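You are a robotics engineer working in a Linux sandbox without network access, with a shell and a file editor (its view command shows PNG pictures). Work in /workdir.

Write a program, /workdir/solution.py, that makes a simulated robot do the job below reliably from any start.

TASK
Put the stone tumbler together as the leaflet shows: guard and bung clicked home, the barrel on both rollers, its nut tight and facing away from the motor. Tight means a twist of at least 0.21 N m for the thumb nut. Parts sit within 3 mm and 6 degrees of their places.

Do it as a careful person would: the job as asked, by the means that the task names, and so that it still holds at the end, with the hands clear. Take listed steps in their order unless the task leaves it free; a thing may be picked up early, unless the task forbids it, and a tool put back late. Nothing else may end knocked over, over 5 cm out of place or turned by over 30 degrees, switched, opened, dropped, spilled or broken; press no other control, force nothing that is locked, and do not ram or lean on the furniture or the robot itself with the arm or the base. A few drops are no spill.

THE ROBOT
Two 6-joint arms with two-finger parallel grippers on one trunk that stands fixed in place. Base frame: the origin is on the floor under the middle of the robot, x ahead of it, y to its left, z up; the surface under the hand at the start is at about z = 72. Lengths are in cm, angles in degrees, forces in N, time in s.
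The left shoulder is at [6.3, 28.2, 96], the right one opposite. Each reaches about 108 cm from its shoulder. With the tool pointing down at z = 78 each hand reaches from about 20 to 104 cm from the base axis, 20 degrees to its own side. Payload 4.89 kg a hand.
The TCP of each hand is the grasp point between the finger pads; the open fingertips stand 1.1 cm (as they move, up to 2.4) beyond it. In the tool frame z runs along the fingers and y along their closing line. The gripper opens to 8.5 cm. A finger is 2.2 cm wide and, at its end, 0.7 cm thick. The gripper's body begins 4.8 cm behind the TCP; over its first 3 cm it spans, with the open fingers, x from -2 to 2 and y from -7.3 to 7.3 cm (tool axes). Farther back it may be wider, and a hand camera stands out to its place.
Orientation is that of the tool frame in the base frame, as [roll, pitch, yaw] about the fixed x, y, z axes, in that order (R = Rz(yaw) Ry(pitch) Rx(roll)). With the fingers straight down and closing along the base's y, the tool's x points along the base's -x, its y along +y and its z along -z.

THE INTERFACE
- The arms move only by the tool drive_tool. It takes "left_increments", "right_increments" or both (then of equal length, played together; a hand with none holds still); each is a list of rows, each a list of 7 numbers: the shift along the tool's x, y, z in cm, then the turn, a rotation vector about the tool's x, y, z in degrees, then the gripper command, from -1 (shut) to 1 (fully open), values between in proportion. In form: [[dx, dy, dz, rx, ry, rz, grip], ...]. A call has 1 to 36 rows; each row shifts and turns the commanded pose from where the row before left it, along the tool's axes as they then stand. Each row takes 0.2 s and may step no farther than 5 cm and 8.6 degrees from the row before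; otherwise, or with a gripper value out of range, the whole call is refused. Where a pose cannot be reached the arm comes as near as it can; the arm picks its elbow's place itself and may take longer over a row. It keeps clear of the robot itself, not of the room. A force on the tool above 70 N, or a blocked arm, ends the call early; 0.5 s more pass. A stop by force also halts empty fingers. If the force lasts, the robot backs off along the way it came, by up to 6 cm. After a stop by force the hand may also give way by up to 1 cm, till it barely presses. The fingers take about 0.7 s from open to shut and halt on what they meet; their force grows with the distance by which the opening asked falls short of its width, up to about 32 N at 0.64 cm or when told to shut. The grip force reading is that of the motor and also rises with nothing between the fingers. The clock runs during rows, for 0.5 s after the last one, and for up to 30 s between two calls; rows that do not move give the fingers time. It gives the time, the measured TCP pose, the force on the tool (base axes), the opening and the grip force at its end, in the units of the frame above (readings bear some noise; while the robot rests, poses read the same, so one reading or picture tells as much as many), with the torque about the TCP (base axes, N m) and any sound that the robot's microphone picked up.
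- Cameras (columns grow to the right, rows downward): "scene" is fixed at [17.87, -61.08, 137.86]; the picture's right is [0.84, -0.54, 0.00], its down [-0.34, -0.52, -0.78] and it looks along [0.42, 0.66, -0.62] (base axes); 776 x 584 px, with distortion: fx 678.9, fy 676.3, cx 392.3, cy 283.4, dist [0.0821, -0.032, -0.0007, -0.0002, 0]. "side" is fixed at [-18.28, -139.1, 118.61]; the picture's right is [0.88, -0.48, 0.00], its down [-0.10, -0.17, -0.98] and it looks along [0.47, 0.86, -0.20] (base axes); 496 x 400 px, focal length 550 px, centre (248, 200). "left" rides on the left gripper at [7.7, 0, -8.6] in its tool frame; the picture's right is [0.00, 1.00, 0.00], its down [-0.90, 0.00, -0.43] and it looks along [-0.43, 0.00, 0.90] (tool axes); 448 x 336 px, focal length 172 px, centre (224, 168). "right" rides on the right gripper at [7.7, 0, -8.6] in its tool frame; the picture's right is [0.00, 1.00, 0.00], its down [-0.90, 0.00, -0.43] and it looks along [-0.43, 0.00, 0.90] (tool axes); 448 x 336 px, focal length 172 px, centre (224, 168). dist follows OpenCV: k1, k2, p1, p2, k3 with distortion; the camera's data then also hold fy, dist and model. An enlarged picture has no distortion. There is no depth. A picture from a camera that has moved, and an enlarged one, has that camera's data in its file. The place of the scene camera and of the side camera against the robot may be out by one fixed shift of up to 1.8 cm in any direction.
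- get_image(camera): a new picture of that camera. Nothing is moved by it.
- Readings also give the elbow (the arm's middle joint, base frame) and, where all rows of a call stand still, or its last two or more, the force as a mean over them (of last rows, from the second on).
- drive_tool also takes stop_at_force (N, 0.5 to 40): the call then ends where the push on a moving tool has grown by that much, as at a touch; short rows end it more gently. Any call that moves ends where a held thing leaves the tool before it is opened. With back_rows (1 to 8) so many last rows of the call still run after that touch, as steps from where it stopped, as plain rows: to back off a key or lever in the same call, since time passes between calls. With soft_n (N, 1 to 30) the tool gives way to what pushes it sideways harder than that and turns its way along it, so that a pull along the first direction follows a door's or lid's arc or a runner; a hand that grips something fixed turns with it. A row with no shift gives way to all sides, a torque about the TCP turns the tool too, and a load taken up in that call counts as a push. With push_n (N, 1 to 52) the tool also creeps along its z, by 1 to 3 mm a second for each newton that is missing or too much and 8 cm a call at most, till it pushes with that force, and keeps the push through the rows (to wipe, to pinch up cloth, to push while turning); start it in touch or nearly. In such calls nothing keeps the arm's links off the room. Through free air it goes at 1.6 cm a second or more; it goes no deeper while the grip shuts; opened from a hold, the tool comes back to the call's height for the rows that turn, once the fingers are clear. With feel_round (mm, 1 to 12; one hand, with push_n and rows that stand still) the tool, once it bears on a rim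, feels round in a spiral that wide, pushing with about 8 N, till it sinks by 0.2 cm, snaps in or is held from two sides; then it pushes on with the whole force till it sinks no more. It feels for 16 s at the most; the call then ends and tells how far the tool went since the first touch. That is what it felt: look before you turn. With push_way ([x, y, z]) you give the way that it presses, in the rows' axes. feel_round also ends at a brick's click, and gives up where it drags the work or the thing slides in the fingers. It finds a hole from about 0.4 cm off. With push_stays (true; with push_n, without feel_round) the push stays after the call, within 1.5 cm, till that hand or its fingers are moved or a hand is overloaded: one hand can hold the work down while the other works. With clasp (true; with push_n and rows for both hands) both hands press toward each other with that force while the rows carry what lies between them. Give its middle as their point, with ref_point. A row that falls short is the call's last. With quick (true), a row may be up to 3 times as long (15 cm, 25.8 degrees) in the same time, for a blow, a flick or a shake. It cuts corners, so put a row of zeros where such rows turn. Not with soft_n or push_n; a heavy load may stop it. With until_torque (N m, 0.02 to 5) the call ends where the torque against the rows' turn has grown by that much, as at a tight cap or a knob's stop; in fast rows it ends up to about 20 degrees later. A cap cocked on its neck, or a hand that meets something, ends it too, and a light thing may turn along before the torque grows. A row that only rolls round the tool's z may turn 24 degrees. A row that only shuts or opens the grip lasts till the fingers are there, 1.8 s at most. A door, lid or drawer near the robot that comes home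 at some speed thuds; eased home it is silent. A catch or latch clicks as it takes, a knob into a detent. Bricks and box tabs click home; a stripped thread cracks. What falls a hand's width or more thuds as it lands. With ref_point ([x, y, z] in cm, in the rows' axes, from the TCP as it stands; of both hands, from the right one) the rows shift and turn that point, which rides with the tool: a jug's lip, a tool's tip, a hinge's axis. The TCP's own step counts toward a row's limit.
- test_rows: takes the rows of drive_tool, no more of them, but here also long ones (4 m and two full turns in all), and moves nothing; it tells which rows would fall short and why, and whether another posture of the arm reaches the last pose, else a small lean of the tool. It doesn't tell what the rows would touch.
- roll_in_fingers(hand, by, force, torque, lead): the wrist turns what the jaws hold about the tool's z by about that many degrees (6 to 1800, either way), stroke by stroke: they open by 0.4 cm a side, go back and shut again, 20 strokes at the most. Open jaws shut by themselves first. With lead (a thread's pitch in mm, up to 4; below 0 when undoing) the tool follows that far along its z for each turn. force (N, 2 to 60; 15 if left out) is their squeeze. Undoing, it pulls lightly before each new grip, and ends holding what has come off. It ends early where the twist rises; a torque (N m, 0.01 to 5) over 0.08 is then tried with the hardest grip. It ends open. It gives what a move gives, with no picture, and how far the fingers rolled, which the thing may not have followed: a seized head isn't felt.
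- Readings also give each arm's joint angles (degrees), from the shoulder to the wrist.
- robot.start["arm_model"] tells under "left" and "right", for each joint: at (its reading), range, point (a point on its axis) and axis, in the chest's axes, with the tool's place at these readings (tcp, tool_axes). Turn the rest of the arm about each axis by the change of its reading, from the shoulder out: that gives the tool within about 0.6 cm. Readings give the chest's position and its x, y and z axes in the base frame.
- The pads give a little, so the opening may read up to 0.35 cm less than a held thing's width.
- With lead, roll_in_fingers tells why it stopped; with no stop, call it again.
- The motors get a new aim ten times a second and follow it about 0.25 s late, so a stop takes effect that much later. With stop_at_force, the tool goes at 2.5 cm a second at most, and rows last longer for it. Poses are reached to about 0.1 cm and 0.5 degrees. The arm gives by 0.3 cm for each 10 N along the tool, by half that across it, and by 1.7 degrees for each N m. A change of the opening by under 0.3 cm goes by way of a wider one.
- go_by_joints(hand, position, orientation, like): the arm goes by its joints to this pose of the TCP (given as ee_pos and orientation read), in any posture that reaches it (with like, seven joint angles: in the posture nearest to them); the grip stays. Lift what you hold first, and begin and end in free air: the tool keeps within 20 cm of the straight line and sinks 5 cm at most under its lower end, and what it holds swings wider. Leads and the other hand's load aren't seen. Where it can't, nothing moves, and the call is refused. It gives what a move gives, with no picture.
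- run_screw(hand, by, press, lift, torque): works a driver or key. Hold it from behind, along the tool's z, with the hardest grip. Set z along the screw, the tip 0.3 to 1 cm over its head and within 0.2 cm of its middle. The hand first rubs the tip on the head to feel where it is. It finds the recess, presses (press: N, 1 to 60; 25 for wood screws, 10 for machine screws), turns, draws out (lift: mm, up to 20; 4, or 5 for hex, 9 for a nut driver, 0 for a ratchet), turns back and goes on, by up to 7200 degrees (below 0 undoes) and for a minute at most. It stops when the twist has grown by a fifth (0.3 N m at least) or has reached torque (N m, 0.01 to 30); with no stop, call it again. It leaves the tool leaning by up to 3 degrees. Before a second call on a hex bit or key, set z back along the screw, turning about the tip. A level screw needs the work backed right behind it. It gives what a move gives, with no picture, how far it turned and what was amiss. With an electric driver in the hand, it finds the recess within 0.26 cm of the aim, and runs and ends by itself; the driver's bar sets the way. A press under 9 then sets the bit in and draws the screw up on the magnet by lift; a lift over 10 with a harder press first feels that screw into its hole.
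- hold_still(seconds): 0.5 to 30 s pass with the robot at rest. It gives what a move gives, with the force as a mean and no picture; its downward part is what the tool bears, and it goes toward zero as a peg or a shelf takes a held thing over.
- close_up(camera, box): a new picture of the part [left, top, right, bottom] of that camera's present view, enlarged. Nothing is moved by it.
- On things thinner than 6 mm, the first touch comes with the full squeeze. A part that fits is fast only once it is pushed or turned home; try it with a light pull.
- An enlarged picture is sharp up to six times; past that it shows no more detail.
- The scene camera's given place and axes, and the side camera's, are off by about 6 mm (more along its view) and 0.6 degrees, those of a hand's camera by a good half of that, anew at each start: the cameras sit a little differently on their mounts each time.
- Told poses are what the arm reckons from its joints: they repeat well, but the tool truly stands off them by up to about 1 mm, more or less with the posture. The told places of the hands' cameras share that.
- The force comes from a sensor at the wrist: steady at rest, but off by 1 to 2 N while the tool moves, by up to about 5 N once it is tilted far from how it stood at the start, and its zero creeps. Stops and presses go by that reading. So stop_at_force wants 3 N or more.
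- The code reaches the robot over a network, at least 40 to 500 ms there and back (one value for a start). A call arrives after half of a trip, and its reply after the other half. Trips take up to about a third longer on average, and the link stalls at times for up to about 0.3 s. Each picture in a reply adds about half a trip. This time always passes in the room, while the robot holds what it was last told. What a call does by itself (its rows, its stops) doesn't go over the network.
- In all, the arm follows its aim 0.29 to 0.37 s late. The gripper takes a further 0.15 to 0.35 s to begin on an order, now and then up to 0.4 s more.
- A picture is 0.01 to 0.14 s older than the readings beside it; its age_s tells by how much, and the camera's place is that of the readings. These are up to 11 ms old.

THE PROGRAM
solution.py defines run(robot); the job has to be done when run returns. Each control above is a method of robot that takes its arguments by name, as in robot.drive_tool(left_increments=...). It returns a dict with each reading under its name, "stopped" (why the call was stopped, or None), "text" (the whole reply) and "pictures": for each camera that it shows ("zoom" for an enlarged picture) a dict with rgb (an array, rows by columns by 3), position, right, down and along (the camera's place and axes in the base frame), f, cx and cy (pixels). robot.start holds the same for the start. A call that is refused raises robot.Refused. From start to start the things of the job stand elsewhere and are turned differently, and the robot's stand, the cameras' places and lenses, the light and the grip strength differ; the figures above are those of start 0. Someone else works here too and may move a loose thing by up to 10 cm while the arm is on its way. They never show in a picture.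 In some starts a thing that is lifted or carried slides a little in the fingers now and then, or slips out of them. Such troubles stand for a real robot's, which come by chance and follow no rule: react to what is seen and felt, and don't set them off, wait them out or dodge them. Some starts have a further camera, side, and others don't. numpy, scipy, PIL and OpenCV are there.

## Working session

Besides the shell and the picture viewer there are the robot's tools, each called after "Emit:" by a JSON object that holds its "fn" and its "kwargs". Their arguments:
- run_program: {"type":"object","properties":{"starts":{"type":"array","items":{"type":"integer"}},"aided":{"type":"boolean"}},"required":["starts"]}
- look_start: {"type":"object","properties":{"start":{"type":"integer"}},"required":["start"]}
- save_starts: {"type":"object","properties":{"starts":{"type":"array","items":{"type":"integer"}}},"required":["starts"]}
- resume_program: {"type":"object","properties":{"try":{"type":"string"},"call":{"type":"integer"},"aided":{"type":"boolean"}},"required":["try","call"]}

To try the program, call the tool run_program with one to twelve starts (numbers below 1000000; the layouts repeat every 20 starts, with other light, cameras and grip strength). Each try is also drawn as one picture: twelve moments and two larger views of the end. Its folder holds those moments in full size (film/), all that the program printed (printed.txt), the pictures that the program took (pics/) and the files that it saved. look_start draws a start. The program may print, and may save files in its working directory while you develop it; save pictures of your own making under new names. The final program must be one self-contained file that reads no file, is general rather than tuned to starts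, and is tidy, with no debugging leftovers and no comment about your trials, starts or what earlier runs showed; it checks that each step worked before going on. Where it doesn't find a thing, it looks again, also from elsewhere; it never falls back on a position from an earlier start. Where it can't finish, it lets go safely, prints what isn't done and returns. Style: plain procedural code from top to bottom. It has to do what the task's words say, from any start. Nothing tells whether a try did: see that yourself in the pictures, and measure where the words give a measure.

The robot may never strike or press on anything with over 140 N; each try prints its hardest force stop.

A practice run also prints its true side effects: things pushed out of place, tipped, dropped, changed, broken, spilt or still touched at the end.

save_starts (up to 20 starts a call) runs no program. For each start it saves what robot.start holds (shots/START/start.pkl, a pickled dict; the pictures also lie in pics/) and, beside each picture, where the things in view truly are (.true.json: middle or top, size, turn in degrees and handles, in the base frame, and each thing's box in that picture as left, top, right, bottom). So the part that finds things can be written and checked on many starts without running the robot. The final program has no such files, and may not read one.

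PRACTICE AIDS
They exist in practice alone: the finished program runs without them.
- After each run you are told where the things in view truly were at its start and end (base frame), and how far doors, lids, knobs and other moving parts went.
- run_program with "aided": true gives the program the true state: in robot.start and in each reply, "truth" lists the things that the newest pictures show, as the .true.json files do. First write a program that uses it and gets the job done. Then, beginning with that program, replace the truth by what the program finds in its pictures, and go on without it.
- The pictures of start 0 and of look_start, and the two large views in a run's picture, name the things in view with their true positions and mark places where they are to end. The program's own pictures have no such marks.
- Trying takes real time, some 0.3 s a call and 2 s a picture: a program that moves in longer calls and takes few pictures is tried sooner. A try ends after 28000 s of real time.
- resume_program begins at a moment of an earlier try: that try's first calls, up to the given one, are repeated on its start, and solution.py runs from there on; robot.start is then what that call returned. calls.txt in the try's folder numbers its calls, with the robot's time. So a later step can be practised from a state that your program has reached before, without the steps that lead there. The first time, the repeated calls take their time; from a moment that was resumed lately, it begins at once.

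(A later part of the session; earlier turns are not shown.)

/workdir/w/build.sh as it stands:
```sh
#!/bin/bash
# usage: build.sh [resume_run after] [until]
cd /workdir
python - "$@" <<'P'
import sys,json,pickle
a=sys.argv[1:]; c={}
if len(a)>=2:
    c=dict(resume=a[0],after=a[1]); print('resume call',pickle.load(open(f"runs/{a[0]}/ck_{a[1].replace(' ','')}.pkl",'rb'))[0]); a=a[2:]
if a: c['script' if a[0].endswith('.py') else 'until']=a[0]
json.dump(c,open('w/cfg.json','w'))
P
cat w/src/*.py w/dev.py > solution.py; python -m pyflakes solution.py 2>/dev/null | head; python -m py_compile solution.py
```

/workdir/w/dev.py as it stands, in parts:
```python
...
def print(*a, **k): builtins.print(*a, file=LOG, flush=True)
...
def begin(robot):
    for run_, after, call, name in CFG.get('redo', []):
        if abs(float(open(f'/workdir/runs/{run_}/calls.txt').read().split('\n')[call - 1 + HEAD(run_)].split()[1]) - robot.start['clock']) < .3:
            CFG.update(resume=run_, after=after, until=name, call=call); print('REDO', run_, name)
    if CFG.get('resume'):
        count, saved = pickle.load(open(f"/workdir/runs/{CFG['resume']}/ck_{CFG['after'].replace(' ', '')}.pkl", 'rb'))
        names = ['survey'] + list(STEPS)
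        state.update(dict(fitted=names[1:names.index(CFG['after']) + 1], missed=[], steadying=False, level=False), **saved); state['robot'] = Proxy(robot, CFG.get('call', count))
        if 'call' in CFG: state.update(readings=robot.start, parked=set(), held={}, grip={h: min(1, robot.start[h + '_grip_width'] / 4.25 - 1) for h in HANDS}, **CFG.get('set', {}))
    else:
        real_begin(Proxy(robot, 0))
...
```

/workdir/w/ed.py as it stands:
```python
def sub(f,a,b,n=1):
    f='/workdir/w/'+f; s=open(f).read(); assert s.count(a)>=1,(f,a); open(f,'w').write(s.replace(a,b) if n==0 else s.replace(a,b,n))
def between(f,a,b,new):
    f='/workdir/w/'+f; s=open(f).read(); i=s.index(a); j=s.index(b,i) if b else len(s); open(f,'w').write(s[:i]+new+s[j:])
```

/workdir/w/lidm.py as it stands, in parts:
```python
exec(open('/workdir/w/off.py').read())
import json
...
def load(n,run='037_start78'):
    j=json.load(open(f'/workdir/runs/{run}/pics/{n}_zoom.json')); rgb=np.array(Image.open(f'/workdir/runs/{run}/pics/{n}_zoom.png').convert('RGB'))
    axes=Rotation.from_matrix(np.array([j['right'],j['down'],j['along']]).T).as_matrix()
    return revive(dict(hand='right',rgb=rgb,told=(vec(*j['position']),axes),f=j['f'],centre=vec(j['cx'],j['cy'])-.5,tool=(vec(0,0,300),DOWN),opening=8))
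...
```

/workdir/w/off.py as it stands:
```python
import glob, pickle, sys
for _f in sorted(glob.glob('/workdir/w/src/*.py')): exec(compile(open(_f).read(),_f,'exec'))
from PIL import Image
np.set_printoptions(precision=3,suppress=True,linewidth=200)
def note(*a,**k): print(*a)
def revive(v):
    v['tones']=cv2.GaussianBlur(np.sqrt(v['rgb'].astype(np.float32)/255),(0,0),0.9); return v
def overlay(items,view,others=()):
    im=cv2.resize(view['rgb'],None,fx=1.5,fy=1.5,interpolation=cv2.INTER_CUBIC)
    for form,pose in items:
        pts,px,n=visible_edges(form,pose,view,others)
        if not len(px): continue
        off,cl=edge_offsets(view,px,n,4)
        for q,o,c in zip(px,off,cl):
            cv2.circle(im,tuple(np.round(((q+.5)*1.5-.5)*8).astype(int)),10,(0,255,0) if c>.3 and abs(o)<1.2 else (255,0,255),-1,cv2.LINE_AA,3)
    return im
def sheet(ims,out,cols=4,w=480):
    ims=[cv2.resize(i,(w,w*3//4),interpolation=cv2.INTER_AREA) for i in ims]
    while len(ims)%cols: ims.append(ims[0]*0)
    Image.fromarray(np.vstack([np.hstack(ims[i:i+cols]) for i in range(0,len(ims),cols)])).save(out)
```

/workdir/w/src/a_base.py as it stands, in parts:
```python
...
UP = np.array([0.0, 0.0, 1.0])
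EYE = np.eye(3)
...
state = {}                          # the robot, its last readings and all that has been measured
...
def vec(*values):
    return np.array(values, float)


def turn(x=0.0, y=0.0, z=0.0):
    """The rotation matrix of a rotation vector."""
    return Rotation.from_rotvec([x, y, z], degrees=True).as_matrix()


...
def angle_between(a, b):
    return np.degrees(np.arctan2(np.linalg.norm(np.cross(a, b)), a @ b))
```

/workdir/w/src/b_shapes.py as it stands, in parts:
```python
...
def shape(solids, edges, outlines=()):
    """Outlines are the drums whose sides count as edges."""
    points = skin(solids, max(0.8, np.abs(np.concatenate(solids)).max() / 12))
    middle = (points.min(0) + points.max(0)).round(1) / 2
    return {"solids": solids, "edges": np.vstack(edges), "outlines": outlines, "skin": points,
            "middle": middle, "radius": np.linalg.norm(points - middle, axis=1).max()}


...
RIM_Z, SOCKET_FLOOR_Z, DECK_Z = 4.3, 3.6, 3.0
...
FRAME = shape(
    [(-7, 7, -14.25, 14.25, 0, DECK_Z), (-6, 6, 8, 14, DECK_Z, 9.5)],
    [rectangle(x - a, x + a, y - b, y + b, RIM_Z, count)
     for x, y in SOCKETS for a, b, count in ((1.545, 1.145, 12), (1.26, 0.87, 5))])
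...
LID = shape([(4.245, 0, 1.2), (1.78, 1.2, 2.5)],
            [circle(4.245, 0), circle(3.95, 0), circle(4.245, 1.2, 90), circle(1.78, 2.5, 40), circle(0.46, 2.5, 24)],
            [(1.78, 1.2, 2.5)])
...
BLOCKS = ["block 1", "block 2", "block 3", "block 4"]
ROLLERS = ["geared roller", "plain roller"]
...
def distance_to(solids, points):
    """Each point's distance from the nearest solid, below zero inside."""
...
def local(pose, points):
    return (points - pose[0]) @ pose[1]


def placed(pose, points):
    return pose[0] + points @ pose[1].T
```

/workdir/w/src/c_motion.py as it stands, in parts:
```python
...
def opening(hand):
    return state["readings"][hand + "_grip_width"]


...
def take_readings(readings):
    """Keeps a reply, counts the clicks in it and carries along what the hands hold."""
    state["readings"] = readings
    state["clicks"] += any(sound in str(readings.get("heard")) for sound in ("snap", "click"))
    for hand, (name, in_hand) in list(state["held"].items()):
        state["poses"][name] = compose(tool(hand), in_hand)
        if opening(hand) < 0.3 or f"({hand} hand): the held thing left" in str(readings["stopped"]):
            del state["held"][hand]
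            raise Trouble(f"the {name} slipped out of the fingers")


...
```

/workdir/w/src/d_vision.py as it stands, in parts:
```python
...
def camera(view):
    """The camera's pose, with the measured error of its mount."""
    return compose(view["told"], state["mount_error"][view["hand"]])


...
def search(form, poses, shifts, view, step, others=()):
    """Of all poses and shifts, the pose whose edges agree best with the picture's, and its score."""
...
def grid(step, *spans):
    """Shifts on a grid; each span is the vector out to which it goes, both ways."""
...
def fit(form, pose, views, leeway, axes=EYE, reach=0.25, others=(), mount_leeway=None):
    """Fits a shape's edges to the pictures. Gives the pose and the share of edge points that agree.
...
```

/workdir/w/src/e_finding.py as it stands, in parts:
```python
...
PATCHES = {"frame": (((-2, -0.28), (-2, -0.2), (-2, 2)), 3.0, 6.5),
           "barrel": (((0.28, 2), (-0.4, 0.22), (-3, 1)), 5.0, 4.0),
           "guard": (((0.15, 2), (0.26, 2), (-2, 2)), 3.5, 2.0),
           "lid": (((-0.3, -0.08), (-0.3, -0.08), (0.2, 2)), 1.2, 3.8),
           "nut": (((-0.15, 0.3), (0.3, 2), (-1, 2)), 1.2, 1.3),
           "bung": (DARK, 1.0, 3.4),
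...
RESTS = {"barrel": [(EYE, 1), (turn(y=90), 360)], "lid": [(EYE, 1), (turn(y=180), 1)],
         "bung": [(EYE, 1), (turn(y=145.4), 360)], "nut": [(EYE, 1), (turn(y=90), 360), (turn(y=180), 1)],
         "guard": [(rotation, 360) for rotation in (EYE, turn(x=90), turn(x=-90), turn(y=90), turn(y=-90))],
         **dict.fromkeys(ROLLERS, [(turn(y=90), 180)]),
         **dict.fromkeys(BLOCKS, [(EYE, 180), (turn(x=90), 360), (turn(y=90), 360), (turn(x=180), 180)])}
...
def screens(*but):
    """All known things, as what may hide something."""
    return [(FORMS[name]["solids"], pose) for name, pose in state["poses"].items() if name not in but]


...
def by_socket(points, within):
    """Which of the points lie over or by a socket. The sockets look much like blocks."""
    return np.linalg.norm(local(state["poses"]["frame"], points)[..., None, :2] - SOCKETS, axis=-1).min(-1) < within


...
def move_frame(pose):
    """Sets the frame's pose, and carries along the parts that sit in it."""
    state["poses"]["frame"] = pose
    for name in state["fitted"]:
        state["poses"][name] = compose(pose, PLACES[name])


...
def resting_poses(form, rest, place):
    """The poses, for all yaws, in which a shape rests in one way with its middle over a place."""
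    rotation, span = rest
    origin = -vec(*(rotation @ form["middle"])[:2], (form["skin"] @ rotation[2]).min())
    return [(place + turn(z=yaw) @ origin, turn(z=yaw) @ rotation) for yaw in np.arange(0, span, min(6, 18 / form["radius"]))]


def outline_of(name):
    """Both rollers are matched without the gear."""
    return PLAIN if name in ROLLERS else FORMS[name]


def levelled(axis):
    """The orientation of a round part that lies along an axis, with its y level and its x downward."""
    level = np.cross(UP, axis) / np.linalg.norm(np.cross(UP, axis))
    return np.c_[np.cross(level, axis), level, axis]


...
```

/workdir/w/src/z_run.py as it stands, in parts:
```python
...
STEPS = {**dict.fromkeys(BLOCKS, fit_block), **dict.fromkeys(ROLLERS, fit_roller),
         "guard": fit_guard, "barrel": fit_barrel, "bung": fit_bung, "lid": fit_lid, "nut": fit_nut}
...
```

```bash
cd /workdir; for s in 78 76; do sed -n '/== survey/,$p' runs/038_start$s/log.txt | cut -c1-200 | grep -v "options\|second"; done
```

```text
== survey done at call 109, clock 192.6 real 122
[114] match lid [ 68.3  -31.39  72.05] 0.00 0.57 0.92
[116] match lid [ 68.3  -31.43  72.04] 0.00 0.50 0.90
[126] gripped lid 3.48 3.56 40.90 0.00
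[132] held lid [ 0.06 -0.02 -0.03] [-0.05  0.09 -0.  ] 0.94
[139] handed [-0.06 -0.    0.08] 0.41 [ 0.5 -0.4  1.8]
INVERTED in left 0.41 37.1
[148] set down lid [ 0.08 -0.14 -0.25] 0.00 0
[167] anyhow lid [37.98 -6.12 73.3 ] 180.00 [0.31 0.59 0.59 0.81 0.87 0.87]
FOUND [37.98 -6.12 74.55] -1.0
[172] match lid [37.99 -6.1  74.55] 0.00 0.64 0.98
[174] match lid [37.97 -6.07 74.55] 0.00 0.61 0.99
[184] gripped lid 0.41 0.45 37.30 0.00
[190] held lid [ 0.08  0.06 -0.01] [-0.02 -0.02  0.  ] 0.91
[197] handed [ 0.06 -0.02 -0.01] 3.59 [-3.5 -2.2 -0.4]
[205] set down lid [ 0.03  0.02 -0.02] 0.34 0
[218] anyhow lid [ 44.13 -12.03  73.29] 0.00 [0.88 0.91 0.91 0.25 0.38 0.38]
[223] match lid [ 44.18 -12.01  72.04] 0.00 0.58 0.91
[225] match lid [ 44.15 -12.06  72.03] 0.00 0.55 0.94
[235] gripped lid 3.51 3.56 41.10 0.00
RESULT lid held again 0 79
[239] set down lid [ 0.02 -0.   -0.03] 0.20 0
[252] anyhow lid [ 44.08 -11.98  73.15] 1.21 [0.65 0.78 0.78 0.21 0.3  0.34]
[266] match lid [ 44.03 -11.95  71.91] 0.00 0.60 0.90
[268] match lid [ 44.04 -11.94  71.92] 0.00 0.55 0.84
[278] gripped lid 3.59 3.56 39.90 1.21
[284] held lid [ 0.03  0.02 -0.04] [0.16 0.02 0.  ] 0.96
[291] handed [-0.03 -0.07  0.15] 0.32 [-1.5 -1.  -0.6]
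INVERTED in right 0.32 37.1
[298] set down lid [ 0.1   0.08 -0.17] 0.00 0
[317] anyhow lid [ 46.15 -11.96  73.3 ] 180.00 [0.32 0.4  0.36 0.67 0.72 0.44]
FOUND [ 46.15 -11.96  74.55] -1.0
[323] match lid [ 46.13 -11.87  74.55] 0.00 0.61 0.97
[325] match lid [ 46.11 -11.86  74.55] 0.00 0.58 0.96
[335] gripped lid 0.32 0.45 36.90 0.00
[341] held lid [0.02 0.   0.04] [-0.07  1.39  0.  ] 0.92
[348] handed [-0.11 -0.05  0.07] 3.51 [-0.5  0.  -1.1]
[354]      TRUTH lid in hand off [0.7  0.75 3.62] at [43.4, -11.1, 73.2] yaw -54.0 tilt 0 (believed 0)
[355]   drive_tool: stopped in row 3 (right hand): the held thing left the tool; the commanded pose is now the []
[355]      TRUTH lid in hand off [0.65 0.79 2.83] at [43.4, -11.1, 73.2] yaw -54.0 tilt 0 (believed 0)
RESULT lid trouble the lid slipped out of the fingers
[356]      TRUTH lid  off [-0.65  0.8  -2.83] at [43.4, -11.1, 73.2] yaw -54.0 tilt 0 (believed 0)
== survey done at call 108, clock 198.9 real 123
[113] match lid [ 62.43 -44.64  72.06] 0.00 0.57 0.87
[115] match lid [ 62.42 -44.64  72.05] 0.00 0.54 0.84
[125] gripped lid 3.48 3.56 38.00 0.00
[131] held lid [-0.13  0.11  0.18] [ 0.02  0.14 -0.  ] 0.81
[138] handed [-0.01 -0.02  0.07] 0.36 [-1.  -3.6  0.9]
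INVERTED in left 0.36 33.4
[147] set down lid [-0.03 -0.05 -0.02] 0.00 0
[166] anyhow lid [37.9  20.08 73.24] 180.00 [0.31 0.58 0.58 0.86 0.88 0.88]
FOUND [37.9  20.08 74.49] -1.0
[171] match lid [37.92 20.07 74.5 ] 0.00 0.55 0.97
[173] match lid [37.91 20.07 74.49] 0.00 0.52 0.99
[181] gripped lid 0.40 0.45 34.30 0.00
[187] held lid [-0.07  0.11  0.  ] [ 0.   -0.02 -0.  ] 0.90
[194] handed [ 0.07 -0.04  0.02] 3.60 [-6.9  2.5 -3.1]
[202] set down lid [0.1  0.09 0.  ] 0.04 0
[216] anyhow lid [37.94 16.14 73.24] 0.00 [0.9  0.92 0.92 0.3  0.36 0.36]
[222] match lid [38.   16.15 71.99] 0.00 0.51 0.96
[224] match lid [38.01 16.13 71.99] 0.00 0.52 0.88
[234] gripped lid 3.48 3.56 37.90 0.00
RESULT lid held again 0 79
[238] set down lid [ 0.02  0.03 -0.07] 0.10 0
[252] anyhow lid [37.88 16.14 73.24] 0.00 [0.91 0.92 0.92 0.29 0.36 0.36]
[266] match lid [37.88 16.15 71.98] 0.00 0.64 0.96
[268] match lid [37.88 16.15 71.98] 0.00 0.62 0.95
[278] gripped lid 3.60 3.56 38.10 0.00
[284] held lid [-0.11  0.06 -0.01] [-0.01  0.06 -0.  ] 0.96
[291] handed [-0.12  0.    0.02] 0.36 [-7.5  0.9 -1.6]
INVERTED in right 0.36 34.0
[299] set down lid [-0.01  0.07 -0.2 ] 0.00 0
[318] anyhow lid [37.88 20.2  73.24] 180.00 [0.29 0.58 0.59 0.87 0.89 0.6 ]
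FOUND [37.88 20.2  74.49] -1.0
[323] match lid [37.88 20.17 74.49] 0.00 0.54 0.97
[325] match lid [37.9  20.21 74.5 ] 0.00 0.49 0.96
[335] gripped lid 0.40 0.45 34.50 0.00
[341] held lid [-0.09  0.11 -0.  ] [ 0.02 -0.03  0.  ] 0.89
[348] handed [ 0.14 -0.03  0.06] 3.52 [-4.9  2.9 -2.9]
[356] set down lid [-0.06  0.08 -0.1 ] 0.07 0
[370] anyhow lid [37.83 16.18 73.25] 0.00 [0.89 0.89 0.89 0.26 0.41 0.35]
[377] match lid [37.9  16.18 72.  ] 0.00 0.54 0.93
[379] match lid [37.9  16.17 72.  ] 0.00 0.53 0.86
[389] gripped lid 3.60 3.56 37.40 0.00
RESULT lid held again 0 82
[393] set down lid [ 0.04  0.07 -0.08] 0.30 0
[407] anyhow lid [37.91 16.14 73.24] 0.00 [0.89 0.89 0.89 0.27 0.37 0.37]
```

```bash
cd /workdir/w; python - <<'P'
exec(open('ed.py').read())
sub('src/c_motion.py','opening(hand) < 0.3 or','opening(hand) < 0.15 or')
P
cat > craft.py <<'P'
"""craft.py survey_run target_run after blockxy(4 pairs: centre x,y, yaw): checkpoint for resuming a final-build try"""
exec(open('/workdir/w/off.py').read())
src, dst, after, cx, cy, yaw = sys.argv[1:7]
count, saved = pickle.load(open(f'/workdir/runs/{src}/ck_survey.pkl', 'rb')); state.update(saved)
names = list(STEPS); state['fitted'] = names[:names.index(after) + 1] if after != 'survey' else []
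R = turn(z=float(yaw)); move_frame((vec(float(cx), float(cy), state['table']['left']) + 4.25 * R[:, 1], R))
pickle.dump((count, dict(state)), open(f'/workdir/runs/{dst}/ck_{after.replace(" ", "")}.pkl', 'wb'))
P
cd ..; python w/craft.py 038_start78 037_start78 bung 64.9 6.725 14; w/build.sh; echo '{"redo": [["037_start78","bung",508,"lid"]]}' > w/cfg.json; sed -i 's/CFG.update(resume=run_, after=after, until=name, call=call)/CFG.update(resume=run_, after=after, until=name, call=call, last=CFG.get("last", name))/; s/if name == CFG.get(.until.): raise Enough/if name == CFG.get("last", CFG.get("until")): raise Enough/' w/dev.py; w/build.sh; echo '{"redo": [["037_start78","bung",508,"lid"]], "last": "nut"}' > w/cfg.json; grep -n "Enough" w/dev.py
```

```text
71:class Enough(BaseException): pass
102:        exec(open(CFG['script']).read(), globals()); raise Enough
116:    if name == CFG.get("last", CFG.get("until")): raise Enough
120:    except Enough:
```

Emit:
{"fn": "resume_program", "kwargs": {"try": "037_start78", "call": 508, "aided": true}}

```text
start 78: the program ran to its end; ended at 1926 s after 536 calls; force stops 0; side effects: none; picture: runs/039_start78/film.png
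truly, at the start (base frame, cm): bearing block middle [48.5, 30.3, 73.4], turned 67.0 degrees; bearing block middle [57.6, -8.6, 73.4], turned 134.0 degrees; bearing block middle [47.7, 5.6, 73.4], turned 103.0 degrees; bearing block middle [53.2, 26.2, 73.4], turned -51.0 degrees; geared roller middle [66.8, 41.1, 74.5], turned -92.0 degrees; plain roller middle [67.7, 34.7, 74.5], turned -92.0 degrees; tumbler barrel middle [87.4, -24.8, 77.0], turned -135.0 degrees; barrel lid middle [68.2, -31.3, 73.2], turned -16.0 degrees; gear guard middle [67.8, 48.9, 75.3], turned 54.0 degrees; rubber bung middle [48.3, 13.3, 73.7], turned -105.0 degrees; thumb nut middle [40.7, 4.6, 72.8], turned 39.0 degrees; roller cradle middle [67.8, 38.0, 73.2], turned -92.0 degrees; tumbler frame middle [66.5, 11.3, 76.7], turned -90.0 degrees
truly, at the end (base frame, cm): bearing block middle [63.6, -1.3, 76.9], turned -76.0 degrees; bearing block middle [59.9, 13.2, 76.9], turned 104.0 degrees; bearing block middle [69.9, 0.2, 76.9], turned 104.0 degrees; bearing block middle [66.2, 14.8, 76.9], turned -76.0 degrees; geared roller middle [61.4, 7.0, 77.6], turned -166.0 degrees; plain roller middle [68.1, 7.5, 77.6], turned -166.0 degrees; tumbler barrel middle [64.9, 6.8, 82.0], turned -165.0 degrees; barrel lid middle [66.3, 1.3, 81.9], turned -165.0 degrees; gear guard middle [60.0, 16.5, 78.3], turned -76.0 degrees; rubber bung middle [66.3, 1.0, 82.0], turned -165.0 degrees; thumb nut middle [66.8, -0.7, 82.0], turned 15.0 degrees; tumbler frame middle [63.8, 10.8, 76.7], turned -76.0 degrees; leaflet middle [92.4, 5.0, 85.3], turned -89.0 degrees
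truly, parts that move: sample mailer left inner wall turns from 90 (shut) to 0 (open) degrees: 0 at the start, 0 to 0 on the way, 0 at the end; sample mailer left wall top turns from 90 (shut) to 0 (open) degrees: 0 at the start, 0 to 0 on the way, 0 at the end
DONE 1044 calls 1668 s
```

```bash
cd /workdir; cut -c1-200 runs/039_start78/log.txt | grep -v "options\|second\|stroke"
```

```text
REDO 037_start78 lid
While fitting the lid: redo.
[509]      TRUTH lid  off [-7.1  24.58  0.6 ] at [61.2, -6.8, 73.9] yaw 157.0 tilt 154 (believed 0)
[514]      FRAME [63.8, 10.8, 76.7] -76.0
[514]      AXIAL {'geared roller': 0.04, 'plain roller': 0.01, 'barrel': 0.1}
[515] frame located [ 0.   -0.01  0.  ] [-0.   -0.   -0.01] 0.71
[545] anyhow lid [61.35 -7.24 74.87] 28.73 [0.29 0.55 0.22 0.4  0.22 0.14 0.38 0.49 0.22 0.49 0.32 0.2 ]
[553] anyhow lid [ 51.04 -55.33  73.31] 180.00 [0.17 0.15 0.14 0.18 0.21 0.18]
[561] anyhow lid [ 20.33 -49.95  73.31] 180.00 [0.08 0.12 0.13 0.08 0.13 0.08]
[569] anyhow lid [ 20.18 -39.51  73.31] 180.00 [0.08 0.1  0.08 0.08 0.1  0.09]
While fitting the lid: the lid is not to be seen.
[576] frame located [-0.04 -0.01  0.  ] [ 0.   -0.    0.11] 0.72
[604] anyhow lid [61.22 -6.77 73.94] 154.25 [0.23 0.36 0.23 0.39 0.24 0.16 0.35 0.86 0.21 0.66 0.29 0.15]
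[606]      TRUTH lid  off [-0.02 -0.03 -0.04] at [61.2, -6.8, 73.9] yaw 157.0 tilt 154 (believed 154)
[609] match lid [61.29 -7.3  75.07] 95.67 0.56 0.93
[611] match lid [61.29 -7.28 75.07] 96.10 0.53 0.95
[621] gripped lid 0.41 0.45 36.90 25.75
[627] held lid [0.03 0.13 0.05] [ 0.05 -0.01 -0.  ] 0.89
[634] handed [ 0.03 -0.03 -0.04] 3.48 [-1.2 -0.7 -0.5]
[640]      TRUTH lid in hand off [-0.09  0.03  0.45] at [48.1, -8.0, 75.4] yaw -15.0 tilt 0 (believed 0)
[641] set down lid [ 0.08 -0.    0.39] 0.14 0
[642]      TRUTH lid  off [ 0.01  0.01 -0.5 ] at [48.1, -8.0, 73.2] yaw -15.0 tilt 0 (believed 0)
[654] anyhow lid [48.23 -8.09 73.16] 0.83 [0.81 0.91 0.91 0.25 0.31 0.36]
[659] match lid [48.27 -8.09 71.92] -0.00 0.58 0.91
[661] match lid [48.27 -8.12 71.93] -0.00 0.54 0.86
[671] gripped lid 3.48 3.56 40.70 0.83
[672]      TRUTH lid in hand off [ 0.06  0.   -0.09] at [48.2, -8.2, 76.2] yaw -15.0 tilt 0 (believed 1)
[674]   drive_tool: stopped in row 19 (right hand): the held thing left the tool; the commanded pose is now th ['heard: thud']
[674]      TRUTH lid in hand off [-21.64   9.15  -5.01] at [76.5, -13.7, 73.5] yaw -124.0 tilt 174 (believed 89)
While fitting the lid: the lid slipped out of the fingers.
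[675]      TRUTH lid  off [ 10.52  -2.87 -21.8 ] at [76.7, -13.7, 73.2] yaw -125.0 tilt 180 (believed 89)
[684] frame located [ 0.05 -0.01  0.  ] [ 0.   -0.   -0.07] 0.76
[695] anyhow lid [ 76.72 -13.81  73.29] 180.00 [0.34 0.58 0.57 0.8  0.85 0.85]
[696]      TRUTH lid  off [-0.02  0.11 -0.09] at [76.7, -13.7, 73.2] yaw -125.0 tilt 180 (believed 180)
[702] match lid [ 76.69 -13.7   74.55] 0.00 0.55 0.95
[704] match lid [ 76.69 -13.7   74.55] 0.00 0.59 0.96
[714] gripped lid 0.35 0.45 37.10 0.00
[716]   drive_tool: stopped in row 8 (left hand): the held thing left the tool; the commanded pose is now the  []
[716]      TRUTH lid in hand off [ 0.49  3.86 11.69] at [75.9, -9.6, 73.2] yaw -126.0 tilt 180 (believed 180)
While fitting the lid: the lid slipped out of the fingers.
[717]      TRUTH lid  off [ -0.47   3.87 -11.69] at [75.9, -9.6, 73.2] yaw -126.0 tilt 180 (believed 180)
[725] frame located [-0.02  0.02  0.  ] [ 0. -0.  0.] 0.71
[736] anyhow lid [76.   -9.65 73.19] 178.42 [0.32 0.42 0.39 0.7  0.8  0.5 ]
[737]      TRUTH lid  off [-0.1   0.05  0.01] at [75.9, -9.6, 73.2] yaw -126.0 tilt 180 (believed 178)
[743] match lid [75.93 -9.6  74.45] 0.02 0.52 0.94
[745] match lid [75.95 -9.63 74.45] 0.02 0.49 0.94
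[755] gripped lid 0.41 0.45 37.40 1.58
[757]      TRUTH lid in hand off [ 0.17 -0.12  0.55] at [50.3, -4.8, 103.7] yaw -139.0 tilt 94 (believed 93)
[761] held lid [-0.01  0.2   1.01] [ 0.07  0.01 -0.  ] 0.67
[762]      TRUTH lid in hand off [ 0.13 -0.25 -0.44] at [52.2, -6.6, 103.9] yaw -139.0 tilt 91 (believed 90)
[767]      TRUTH lid in hand off [ 0.14 -0.17 -0.73] at [52.1, -6.3, 103.9] yaw -135.0 tilt 91 (believed 90)
[768] handed [ 0.07 -0.07  0.05] 3.56 [-3.  -0.5 -0.8]
[769]      TRUTH lid in hand off [-0.13 -0.16  0.68] at [52.2, -6.3, 103.9] yaw -135.0 tilt 91 (believed 90)
[775] set down lid [0.01 0.08 0.59] 0.25 0
[776]      TRUTH lid  off [ 0.19 -0.17 -0.71] at [50.2, -12.1, 73.2] yaw -85.0 tilt 0 (believed 0)
[788] anyhow lid [ 50.28 -12.14  73.29] 0.00 [0.86 0.89 0.88 0.25 0.36 0.37]
[793] match lid [ 50.3  -12.12  72.04] 0.00 0.62 0.92
[795] match lid [ 50.29 -12.15  72.03] 0.00 0.56 0.91
[805] gripped lid 3.51 3.56 40.90 0.00
[806]      TRUTH lid in hand off [0.06 0.05 0.  ] at [50.2, -12.1, 76.2] yaw -85.0 tilt 0 (believed 0)
[819] touch [ 0.03 -0.08 -0.16] [-0.7  1.1  1.7] 8.56
[821] holding [ 0.03 -0.08 -0.14] [-0.9  1.3  1.5] 8.53 38.50
[824] held lid [ 0.04  0.05 -0.  ] [-0.05  0.03  0.  ] 0.95
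[825]      AXIAL {'geared roller': -0.05, 'plain roller': 0.01, 'barrel': 0.1}
[826]      AXIAL {'geared roller': 0.04, 'plain roller': 0.01, 'barrel': 0.1}
[827]      AXIAL {'geared roller': -0.05, 'plain roller': 0.01, 'barrel': 0.1}
[829] passed [ 0.25  0.01 -1.63]
[830] centred [ 0.04  0.01 -1.62]
[831] lowered [ 0.    0.03 -1.04]
[832]      AXIAL {'geared roller': 0.04, 'plain roller': 0.1, 'barrel': 0.22}
[832] felt {'push_n': 5} [-0.01  0.01 -0.92]
[833]   drive_tool: stopped in row 5 (right hand): it sank and bears again, or is held from two sides; the com ['the right tool went since the first touch: [-0.38, 1.13, -0.14]']
[833]      AXIAL {'geared roller': 0.04, 'plain roller': 0.2, 'barrel': 0.32}
[833] felt {'push_n': 8, 'feel_round': 2} [-0.13 -0.06  0.29]
[837] sight lid [ 0.05 -0.18 -0.21] 0.94
== lid done at call 843, clock 1523.5 real 1016
[848] match nut [40.71  4.57 72.06] 0.00 0.39 0.88
[849]      TRUTH nut  off [ 2.59 -7.47 -0.06] at [43.3, -2.9, 72.8] yaw 18.0 tilt 0 (believed 0)
[850] match nut [40.46  4.69 72.06] 0.00 0.00 0.00
[881] anyhow nut [43.3  -2.94 72.85] 0.00 [0.9  0.89 0.89 0.26 0.41 0.35 0.47 0.6  0.6 ]
[882]      TRUTH nut  off [-0.    0.04 -0.05] at [43.3, -2.9, 72.8] yaw 18.0 tilt 0 (believed 0)
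[887] match nut [43.34 -2.96 72.05] 0.00 0.42 0.86
[889] match nut [43.37 -3.01 72.05] 0.00 0.34 0.91
[899] gripped nut 2.92 2.90 40.80 0.00
[913] touch [ 0.   -0.02 -0.18] [-0.5  0.2  0.8] 8.56
[915] holding [-0.01 -0.02 -0.15] [-0.6  0.1  0.8] 8.53 38.20
[918] held nut [ 0.02 -0.    0.05] [-0.01  0.    0.  ] 0.93
[919]      AXIAL {'geared roller': 0.04, 'plain roller': 0.1, 'barrel': 0.32}
[920]      AXIAL {'geared roller': 0.04, 'plain roller': 0.2, 'barrel': 0.32}
[927]      AXIAL {'geared roller': -0.05, 'plain roller': 0.1, 'barrel': 0.32}
[927] entered [-0.05 -0.02 -0.68] [0.02 0.03 2.89]
[928]      AXIAL {'geared roller': 0.04, 'plain roller': 0.23, 'barrel': 0.3}
[928] turned [-0.1   0.09 -0.56] [ 0.2 -4.1 -4.7] [ 2. 60.  0. 69. 42. 12. 63.]
[929]      AXIAL {'geared roller': 0.04, 'plain roller': 0.1, 'barrel': 0.32}
[931]      AXIAL {'geared roller': 0.04, 'plain roller': 0.2, 'barrel': 0.32}
[935]      AXIAL {'geared roller': 0.04, 'plain roller': 0.1, 'barrel': 0.32}
[936]      AXIAL {'geared roller': 0.04, 'plain roller': 0.2, 'barrel': 0.32}
[938]      AXIAL {'geared roller': 0.04, 'plain roller': 0.1, 'barrel': 0.32}
[944]      AXIAL {'geared roller': 0.04, 'plain roller': 0.2, 'barrel': 0.32}
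[945]      AXIAL {'geared roller': 0.04, 'plain roller': 0.1, 'barrel': 0.3}
[971]      AXIAL {'geared roller': 0.04, 'plain roller': 0.1, 'barrel': 0.22}
[972]      AXIAL {'geared roller': 0.04, 'plain roller': 0.1, 'barrel': 0.32}
[974]      AXIAL {'geared roller': 0.14, 'plain roller': 0.1, 'barrel': 0.32}
[976]      AXIAL {'geared roller': 0.04, 'plain roller': 0.1, 'barrel': 0.32}
[977]      AXIAL {'geared roller': 0.14, 'plain roller': 0.1, 'barrel': 0.32}
[980]      AXIAL {'geared roller': 0.04, 'plain roller': 0.1, 'barrel': 0.32}
[981]      AXIAL {'geared roller': 0.14, 'plain roller': 0.1, 'barrel': 0.32}
[1015]   drive_tool: stopped in row 10 (right hand): the torque grew by the amount asked; the commanded pose is []
[1018]   twist 0.13 38.40 2.89 [-1.1  0.2 -0.3]
[1019]   twist 0.14 41.20 2.89 [-1.   0.4  1.7]
[1020]   twist 0.22 44.20 2.89 [-0.6  0.4  2.7]
[1021]   twist 0.23 47.10 2.89 [-1.6  0.7  3.1]
[1022]   twist 0.22 50.00 2.89 [-1.2  0.5  3.2]
[1023]   twist 0.28 52.90 2.89 [-0.7  0.5  4.8]
[1024]   twist 0.37 55.80 2.92 [0.1 0.6 5.7]
[1030]      AXIAL {'geared roller': 0.14, 'plain roller': 0.01, 'barrel': 0.22}
[1032] frame [0.04 0.01 0.  ] 0.86
[1032] barrel from above [-0.   -0.1  -0.22] 0.93
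[1033]      AXIAL {'geared roller': 0.14, 'plain roller': 0.1, 'barrel': 0.32}
[1035]      AXIAL {'geared roller': 0.04, 'plain roller': 0.01, 'barrel': 0.1}
[1039] frame [-0.02  0.03  0.  ] 0.87
[1039] barrel from above [-0.03 -0.11 -0.02] 0.94
[1041] sight nut [ 0.06 -0.22 -0.17] 0.88
== nut done at call 1044, clock 1925.9 real 1668
```

```bash
cd /workdir; ls runs/039_start78/ov | head -20; cat > w/any1.py <<'P'
exec(open('/workdir/w/off.py').read())
fs=sorted(glob.glob('/workdir/runs/039_start78/ov/545_*.pkl'))+sorted(glob.glob('/workdir/runs/039_start78/ov/604_*.pkl'))
ims=[]
for f in fs:
    d=pickle.load(open(f,'rb')); state.update(d['state']); v=revive(d['view']); print(d['items'], camera(v)[0]); ims.append(overlay([(LID,d['pose'])],v))
sheet(ims,'/workdir/w/m1.png',2,560)
P
python w/any1.py; grep -c "anyhow" runs/0[23]*/log.txt | grep -v ":0" | tr '\n' ' '
```

```text
1032_43.jpg
1032_43.pkl
1032_44.jpg
1032_44.pkl
1039_45.jpg
1039_45.pkl
1039_46.jpg
1039_46.pkl
1041_47.jpg
1041_47.pkl
515_0.jpg
515_0.pkl
545_1.jpg
545_1.pkl
545_2.jpg
545_2.pkl
553_3.jpg
553_3.pkl
553_4.jpg
553_4.pkl
['anyhow', 'lid', '[61.35 -7.24 74.87]', '28.73', '[0.29 0.55 0.22 0.4  0.22 0.14 0.38 0.49 0.22 0.49 0.32 0.2 ]'] [ 53.366  -7.034 103.957]
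['  second'] [ 56.139 -22.886 101.836]
['anyhow', 'lid', '[61.22 -6.77 73.94]', '154.25', '[0.23 0.36 0.23 0.39 0.24 0.16 0.35 0.86 0.21 0.66 0.29 0.15]'] [ 53.558  -6.616 103.868]
['  second'] [ 56.763 -22.517 101.813]
runs/026_start48/log.txt:1 runs/026_start49/log.txt:4 runs/026_start50/log.txt:1 runs/026_start51/log.txt:13 runs/026_start56/log.txt:1 runs/026_start59/log.txt:1 runs/028_start61/log.txt:16 runs/028_start62/log.txt:40 runs/028_start63/log.txt:1 runs/028_start64/log.txt:9 runs/028_start65/log.txt:2 runs/030_start66/log.txt:20 runs/030_start67/log.txt:25 runs/030_start68/log.txt:20 runs/030_start69/log.txt:3 runs/031_start70/log.txt:28 runs/031_start71/log.txt:4 runs/031_start72/log.txt:55 runs/031_start73/log.txt:53 runs/034_start70/log.txt:27 runs/035_start71/log.txt:3 runs/036_start74/log.txt:11 runs/036_start75/log.txt:16 runs/036_start76/log.txt:25 runs/036_start77/log.txt:14 runs/038_start76/log.txt:6 runs/038_start78/log.txt:4 runs/039_start78/log.txt:10 
```

View /workdir/w/m1.png

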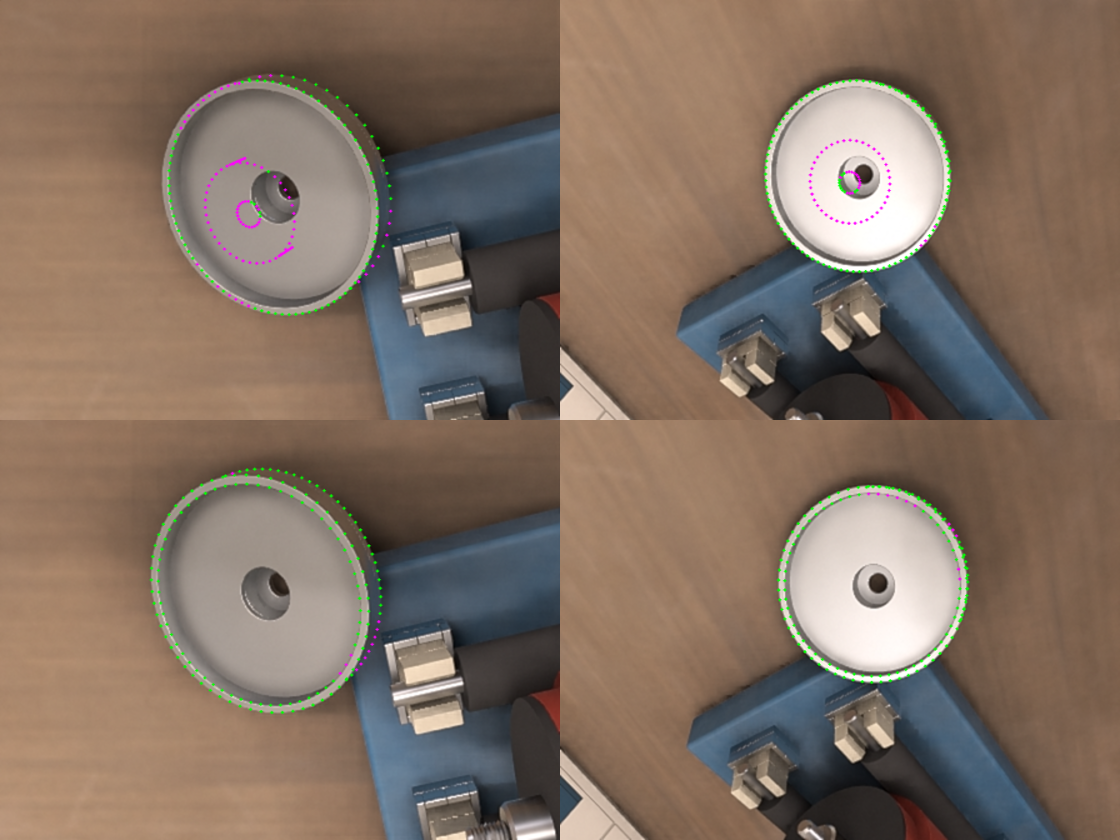

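```bash
cd /workdir; cat > w/anyb.py <<'P'
exec(open('/workdir/w/off.py').read())
import time, re, os
def note(*a,**k): LAST[:]=a
LAST=[]
cases=[]
for f in sorted(glob.glob('/workdir/runs/03[0-9]*/ov/*.pkl')):
    n=int(f.split('_')[-1][:-4]); g=f[:f.rindex('_')]+f'_{n+1}.pkl'
    if not os.path.exists(g): continue
    d=pickle.load(open(f,'rb'))
    if d['items'][0]=='anyhow':
        sh=[float(x) for x in d['items'][4].strip('[]').split()]
        cases.append((f,g,d['items'][1],max(sh),float(d['items'][3])))
pickle.dump(cases,open('/workdir/w/anycases.pkl','wb'))
print(len(cases))
for c in cases:
    if .4<c[3] and (min(abs(c[4]-a) for a in (0,90,180,145.4))>4 or c[3]<.62): print(c[0][14:],c[2:])
P
python w/anyb.py | awk 'NR==1{print} NR>1{print}' | cut -c1-80 | column -c 200 | head -70
```

```text
bash: column: command not found
```

```bash
cd /workdir; cat > w/anyc.py <<'P'
exec(open('/workdir/w/off.py').read())
import time, re, os
def note(*a,**k):
    if a[0]=='anyhow': LAST[:]=a
LAST=[]
cases=pickle.load(open('/workdir/w/anycases.pkl','rb'))
sel=[c for c in cases if .45<c[3] and (min(abs(c[4]-a) for a in (0,90,180,145.4))>4 or c[3]<.62)]
seen=set(); out=[]
if len(sys.argv)>1: exec(open(sys.argv[1]).read())
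for f,g,name,sh,tilt in sel:
    d=pickle.load(open(f,'rb')); e=pickle.load(open(g,'rb')); state.update(d['state'])
    key=(f.split('/')[3],name[:5],tuple(np.round(d['pose'][0][:2]/1.5)))
    if key in seen and name!='lid': continue
    seen.add(key)
    vs=[revive(d['view']),revive(e['view'])]
    eye,ax=camera(vs[0]); h,w=vs[0]['rgb'].shape[:2]; r=ax@np.r_[(vec(w,h)/2-.5-vs[0]['centre'])/vs[0]['f'],1]
    place=eye+r*(72+PATCHES[name][1]-eye[2])/r[2]; place[2]=72.03
    t=time.time(); p=match_anyhow(name,vs,place,4.0 if name in ROLLERS else 2.0)
    print(f[14:-4],name,f'{sh:.2f} {tilt:.0f} ->',f'{LAST[4].max():.2f} {LAST[3]:.0f}',LAST[2].round(1),'ok' if p else '--',f'{time.time()-t:.0f}s',flush=True)
P
cat > w/any_new.py <<'P'
def match_anyhow(name, views, place, slack):
    form, others = outline_of(name), screens(name, "cradle", "frame")
    step = 0.08 + 0.04 * slack
    leans = grid(2, vec(0, 30, 0)) if name in ROLLERS else grid(10, vec(30, 0, 0), vec(0, 30, 0))
    ray = camera(views[0])[0] - place - PATCHES[name][1] * UP
    ray /= ray[2]
    by_frame = distance_to(FRAME["solids"], local(state["poses"]["frame"], place[None]))[0] < 4
    options = []
    for rest, lift in product(RESTS[name], (0, DECK_Z, 5.6, 9.5) if by_frame else (0, 2.0)):
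        poses = resting_poses(form, rest, place + lift * ray)
        flat, _ = search(form, poses, grid(step, slack * EYE[0], slack * EYE[1]), views[0], step)
        if lift in (0, DECK_Z):
            pose, share = fit(form, flat, views, [1, 1, 0.03, 0, 0, 5 * (rest[1] > 1)], others=others)
            options.append((share, share, pose))
        middle, yaw = placed(flat, form["middle"]), flat[1] @ rest[0].T
        tilts = [yaw @ turn(*lean) @ yaw.T for lean in leans]
        leaning = [(middle + tilt @ (flat[0] - middle), tilt @ flat[1]) for tilt in tilts]
        from_above, _ = search(form, leaning, grid(step, EYE[0], EYE[1]), views[0], step)
        for starts in (leaning, [from_above]):
            pose, _ = search(form, starts, np.outer(np.arange(-min(lift, 2), 3, step), ray), views[1], step)
            pose, _ = fit(form, pose, views, [1, 1, 1, 10, 10, 10], others=others, reach=0.5)
            pose, share = fit(form, pose, views, [1, 1, 1, 10, 10, 10], others=others)
            options.append((share - 0.08, share, pose))
    _, share, pose = max(options, key=lambda option: option[0])
    note("anyhow", name, placed(pose, form["middle"]), angle_between(pose[1][:, 2], UP), vec(*[option[1] for option in options]))
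    if name not in BLOCKS + ["guard"] and abs(pose[1][2, 2]) < 0.97:
        pose = pose[0], levelled(pose[1][:, 2])
    return pose if share > (0.72 if name in BLOCKS and by_socket(placed(pose, form["middle"]), 1.5) else 0.58) else None
P
python w/anyb.py | head -1; (timeout 550 python w/anyc.py > w/a_old.txt &) ; timeout 550 python w/anyc.py w/any_new.py > w/a_new.txt; paste w/a_old.txt <(cut -d'>' -f2 w/a_new.txt)
```

```text
324
030_start67/ov/1106_95 geared roller 0.46 90 -> 0.39 90 [27.1 -4.2 73.1] -- 3s	 0.40 90 [27.1 -4.2 73.1] -- 3s
030_start68/ov/141_14 block 1 0.54 98 -> 0.54 98 [66.2 10.3 80. ] -- 10s	 0.54 98 [66.2 10.3 80. ] -- 14s
031_start70/ov/144_16 block 1 0.49 140 -> 0.50 105 [58.1  7.1 79.6] -- 10s	 0.50 105 [58.1  7.1 79.6] -- 14s
031_start70/ov/152_18 block 1 0.67 101 -> 0.62 100 [ 59.6 -10.7  75.7] -- 11s	 0.68 106 [ 59.9 -11.   76. ] -- 15s
031_start70/ov/161_20 block 1 0.50 114 -> 0.49 81 [59.3  4.7 76.4] -- 12s	 0.49 81 [59.3  4.7 76.4] -- 17s
031_start70/ov/168_22 block 1 0.58 100 -> 0.59 180 [59.3  4.4 76.4] -- 10s	 0.59 180 [59.3  4.4 76.4] -- 14s
031_start70/ov/196_30 block 1 0.57 169 -> 0.51 90 [51.5 10.4 78.6] -- 12s	 0.53 89 [49.6 11.  79.8] -- 17s
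031_start70/ov/230_34 block 1 0.50 90 -> 0.49 78 [59.5  4.8 75.8] -- 12s	 0.49 78 [59.5  4.8 75.8] -- 17s
031_start70/ov/238_36 block 1 0.57 77 -> 0.57 103 [ 53.3 -10.3  75.5] -- 12s	 0.57 103 [ 53.3 -10.3  75.5] -- 16s
031_start70/ov/246_38 block 1 0.56 180 -> 0.59 88 [53.2  4.6 76.2] -- 11s	 0.59 88 [53.2  4.6 76.2] -- 14s
031_start70/ov/295_45 block 1 0.60 103 -> 0.59 103 [ 53.3 -10.3  75.5] -- 11s	 0.59 103 [ 53.3 -10.3  75.5] -- 15s
031_start70/ov/361_56 block 1 0.49 126 -> 0.51 0 [59.5  4.4 76.3] -- 11s	 0.52 0 [59.5  4.4 76.3] -- 17s
031_start70/ov/446_73 block 1 0.55 86 -> 0.53 81 [ 59.8 -10.3  75.7] -- 12s	 0.57 82 [ 59.5 -10.3  75.5] -- 18s
031_start72/ov/141_15 block 1 0.67 104 -> 0.66 104 [53.2 -5.4 76.1] -- 12s	 0.66 104 [53.2 -5.4 76.1] -- 17s
031_start72/ov/149_17 block 1 0.58 90 -> 0.59 90 [59.6 -5.6 75.9] -- 10s	 0.59 90 [59.6 -5.6 75.9] -- 16s
031_start72/ov/379_49 block 3 0.53 84 -> 0.53 84 [50.9 19.  80.8] -- 11s	 0.53 84 [50.9 19.  80.8] -- 17s
031_start72/ov/386_51 block 3 0.54 81 -> 0.62 149 [53.2 -5.6 75.7] -- 11s	 0.62 149 [53.2 -5.6 75.7] -- 15s
031_start73/ov/1199_159 plain roller 0.50 90 -> 0.78 90 [71.4 23.6 73.1] ok 8s	 0.78 90 [71.4 23.6 73.1] ok 8s
031_start73/ov/141_16 block 1 0.63 82 -> 0.63 180 [69.4 -5.5 76.4] -- 10s	 0.67 180 [69.4 -5.5 76.4] -- 14s
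031_start73/ov/162_22 block 1 0.61 80 -> 0.60 72 [63.4  9.5 76. ] -- 13s	 0.60 72 [63.4  9.5 76. ] -- 16s
031_start73/ov/169_24 block 1 0.49 90 -> 0.51 77 [69.5 -5.1 76.7] -- 12s	 0.55 90 [69.9 -5.3 75.9] -- 16s
031_start73/ov/176_26 block 1 0.48 90 -> 0.47 90 [69.9  9.6 75.8] -- 12s	 0.56 67 [69.7  9.7 76.7] -- 18s
031_start73/ov/390_53 block 3 0.60 124 -> 0.59 66 [60.8 19.1 72.4] ok 8s	 0.59 66 [60.8 19.1 72.4] ok 13s
031_start73/ov/397_55 block 3 0.55 149 -> 0.54 180 [63.  -5.8 76.4] -- 12s	 0.57 72 [63.7 -5.  75.4] -- 16s
031_start73/ov/404_57 block 3 0.46 89 -> 0.46 89 [60.6 22.3 81.6] -- 10s	 0.46 89 [60.6 22.3 81.6] -- 16s
031_start73/ov/411_59 block 3 0.55 121 -> 0.61 89 [61.1 16.5 78.6] ok 8s	 0.76 156 [60.  18.4 78.4] ok 12s
034_start70/ov/145_1 block 1 0.62 104 -> 0.61 90 [59.   6.9 76.2] -- 13s	 0.61 90 [59.   6.9 76.2] -- 17s
034_start70/ov/152_3 block 1 0.50 120 -> 0.59 158 [53.3  4.5 75.5] -- 12s	 0.59 158 [53.3  4.5 75.5] -- 17s
034_start70/ov/160_5 block 1 0.55 72 -> 0.61 74 [ 53.3 -10.5  75.6] -- 12s	 0.61 74 [ 53.3 -10.5  75.6] -- 18s
034_start70/ov/231_19 block 1 0.56 90 -> 0.56 180 [ 53.1 -10.3  76.4] -- 12s	 0.56 180 [ 53.1 -10.3  76.4] -- 18s
034_start70/ov/238_21 block 1 0.56 90 -> 0.61 103 [ 59.3 -10.6  77.4] -- 12s	 0.61 103 [ 59.3 -10.6  77.4] -- 18s
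034_start70/ov/408_50 block 1 0.60 103 -> 0.61 78 [53.2  4.8 75.5] -- 11s	 0.61 78 [53.2  4.8 75.5] -- 16s
036_start75/ov/255_33 block 4 0.55 90 -> 0.61 97 [58.4 -0.3 75.9] -- 12s	 0.61 97 [58.4 -0.3 75.9] -- 18s
036_start76/ov/1052_140 lid 0.58 0 -> 0.91 180 [ 55.8 -23.8  73.3] ok 1s	 0.91 180 [ 55.8 -23.8  73.3] ok 2s
036_start76/ov/475_66 guard 0.83 109 -> 0.83 109 [49.   2.5 74. ] ok 6s	 0.83 109 [49.   2.5 74. ] ok 9s
036_start76/ov/824_109 lid 0.57 1 -> 0.90 180 [ 55.8 -23.8  73.3] ok 1s	 0.90 180 [ 55.8 -23.8  73.3] ok 2s
036_start76/ov/851_111 lid 0.56 1 -> 0.89 180 [ 55.8 -23.8  73.3] ok 1s	 0.89 180 [ 55.8 -23.8  73.3] ok 2s
036_start76/ov/915_119 lid 0.57 0 -> 0.90 180 [ 55.8 -23.7  73.3] ok 1s	 0.90 180 [ 55.8 -23.7  73.3] ok 2s
036_start76/ov/981_130 lid 0.57 1 -> 0.88 180 [ 55.8 -23.7  73.3] ok 1s	 0.88 180 [ 55.8 -23.7  73.3] ok 2s
036_start77/ov/269_36 block 4 0.66 80 -> 0.66 80 [ 58.1 -10.4  76.1] -- 10s	 0.67 80 [ 58.1 -10.8  75.8] -- 15s
036_start77/ov/277_38 block 4 0.56 150 -> 0.55 159 [55.2 10.4 76.1] -- 8s	
036_start77/ov/284_40 block 4 0.63 165 -> 0.66 104 [55.2 13.9 76.1] ok 9s	
036_start77/ov/393_53 block 4 0.66 99 -> 0.67 81 [ 58.  -10.4  76.2] -- 10s	
039_start78/ov/545_1 lid 0.55 29 -> 0.46 180 [61.3 -7.  73.3] -- 2s	
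039_start78/ov/604_10 lid 0.86 154 -> 0.51 164 [61.1 -6.9 73.9] -- 2s	
```

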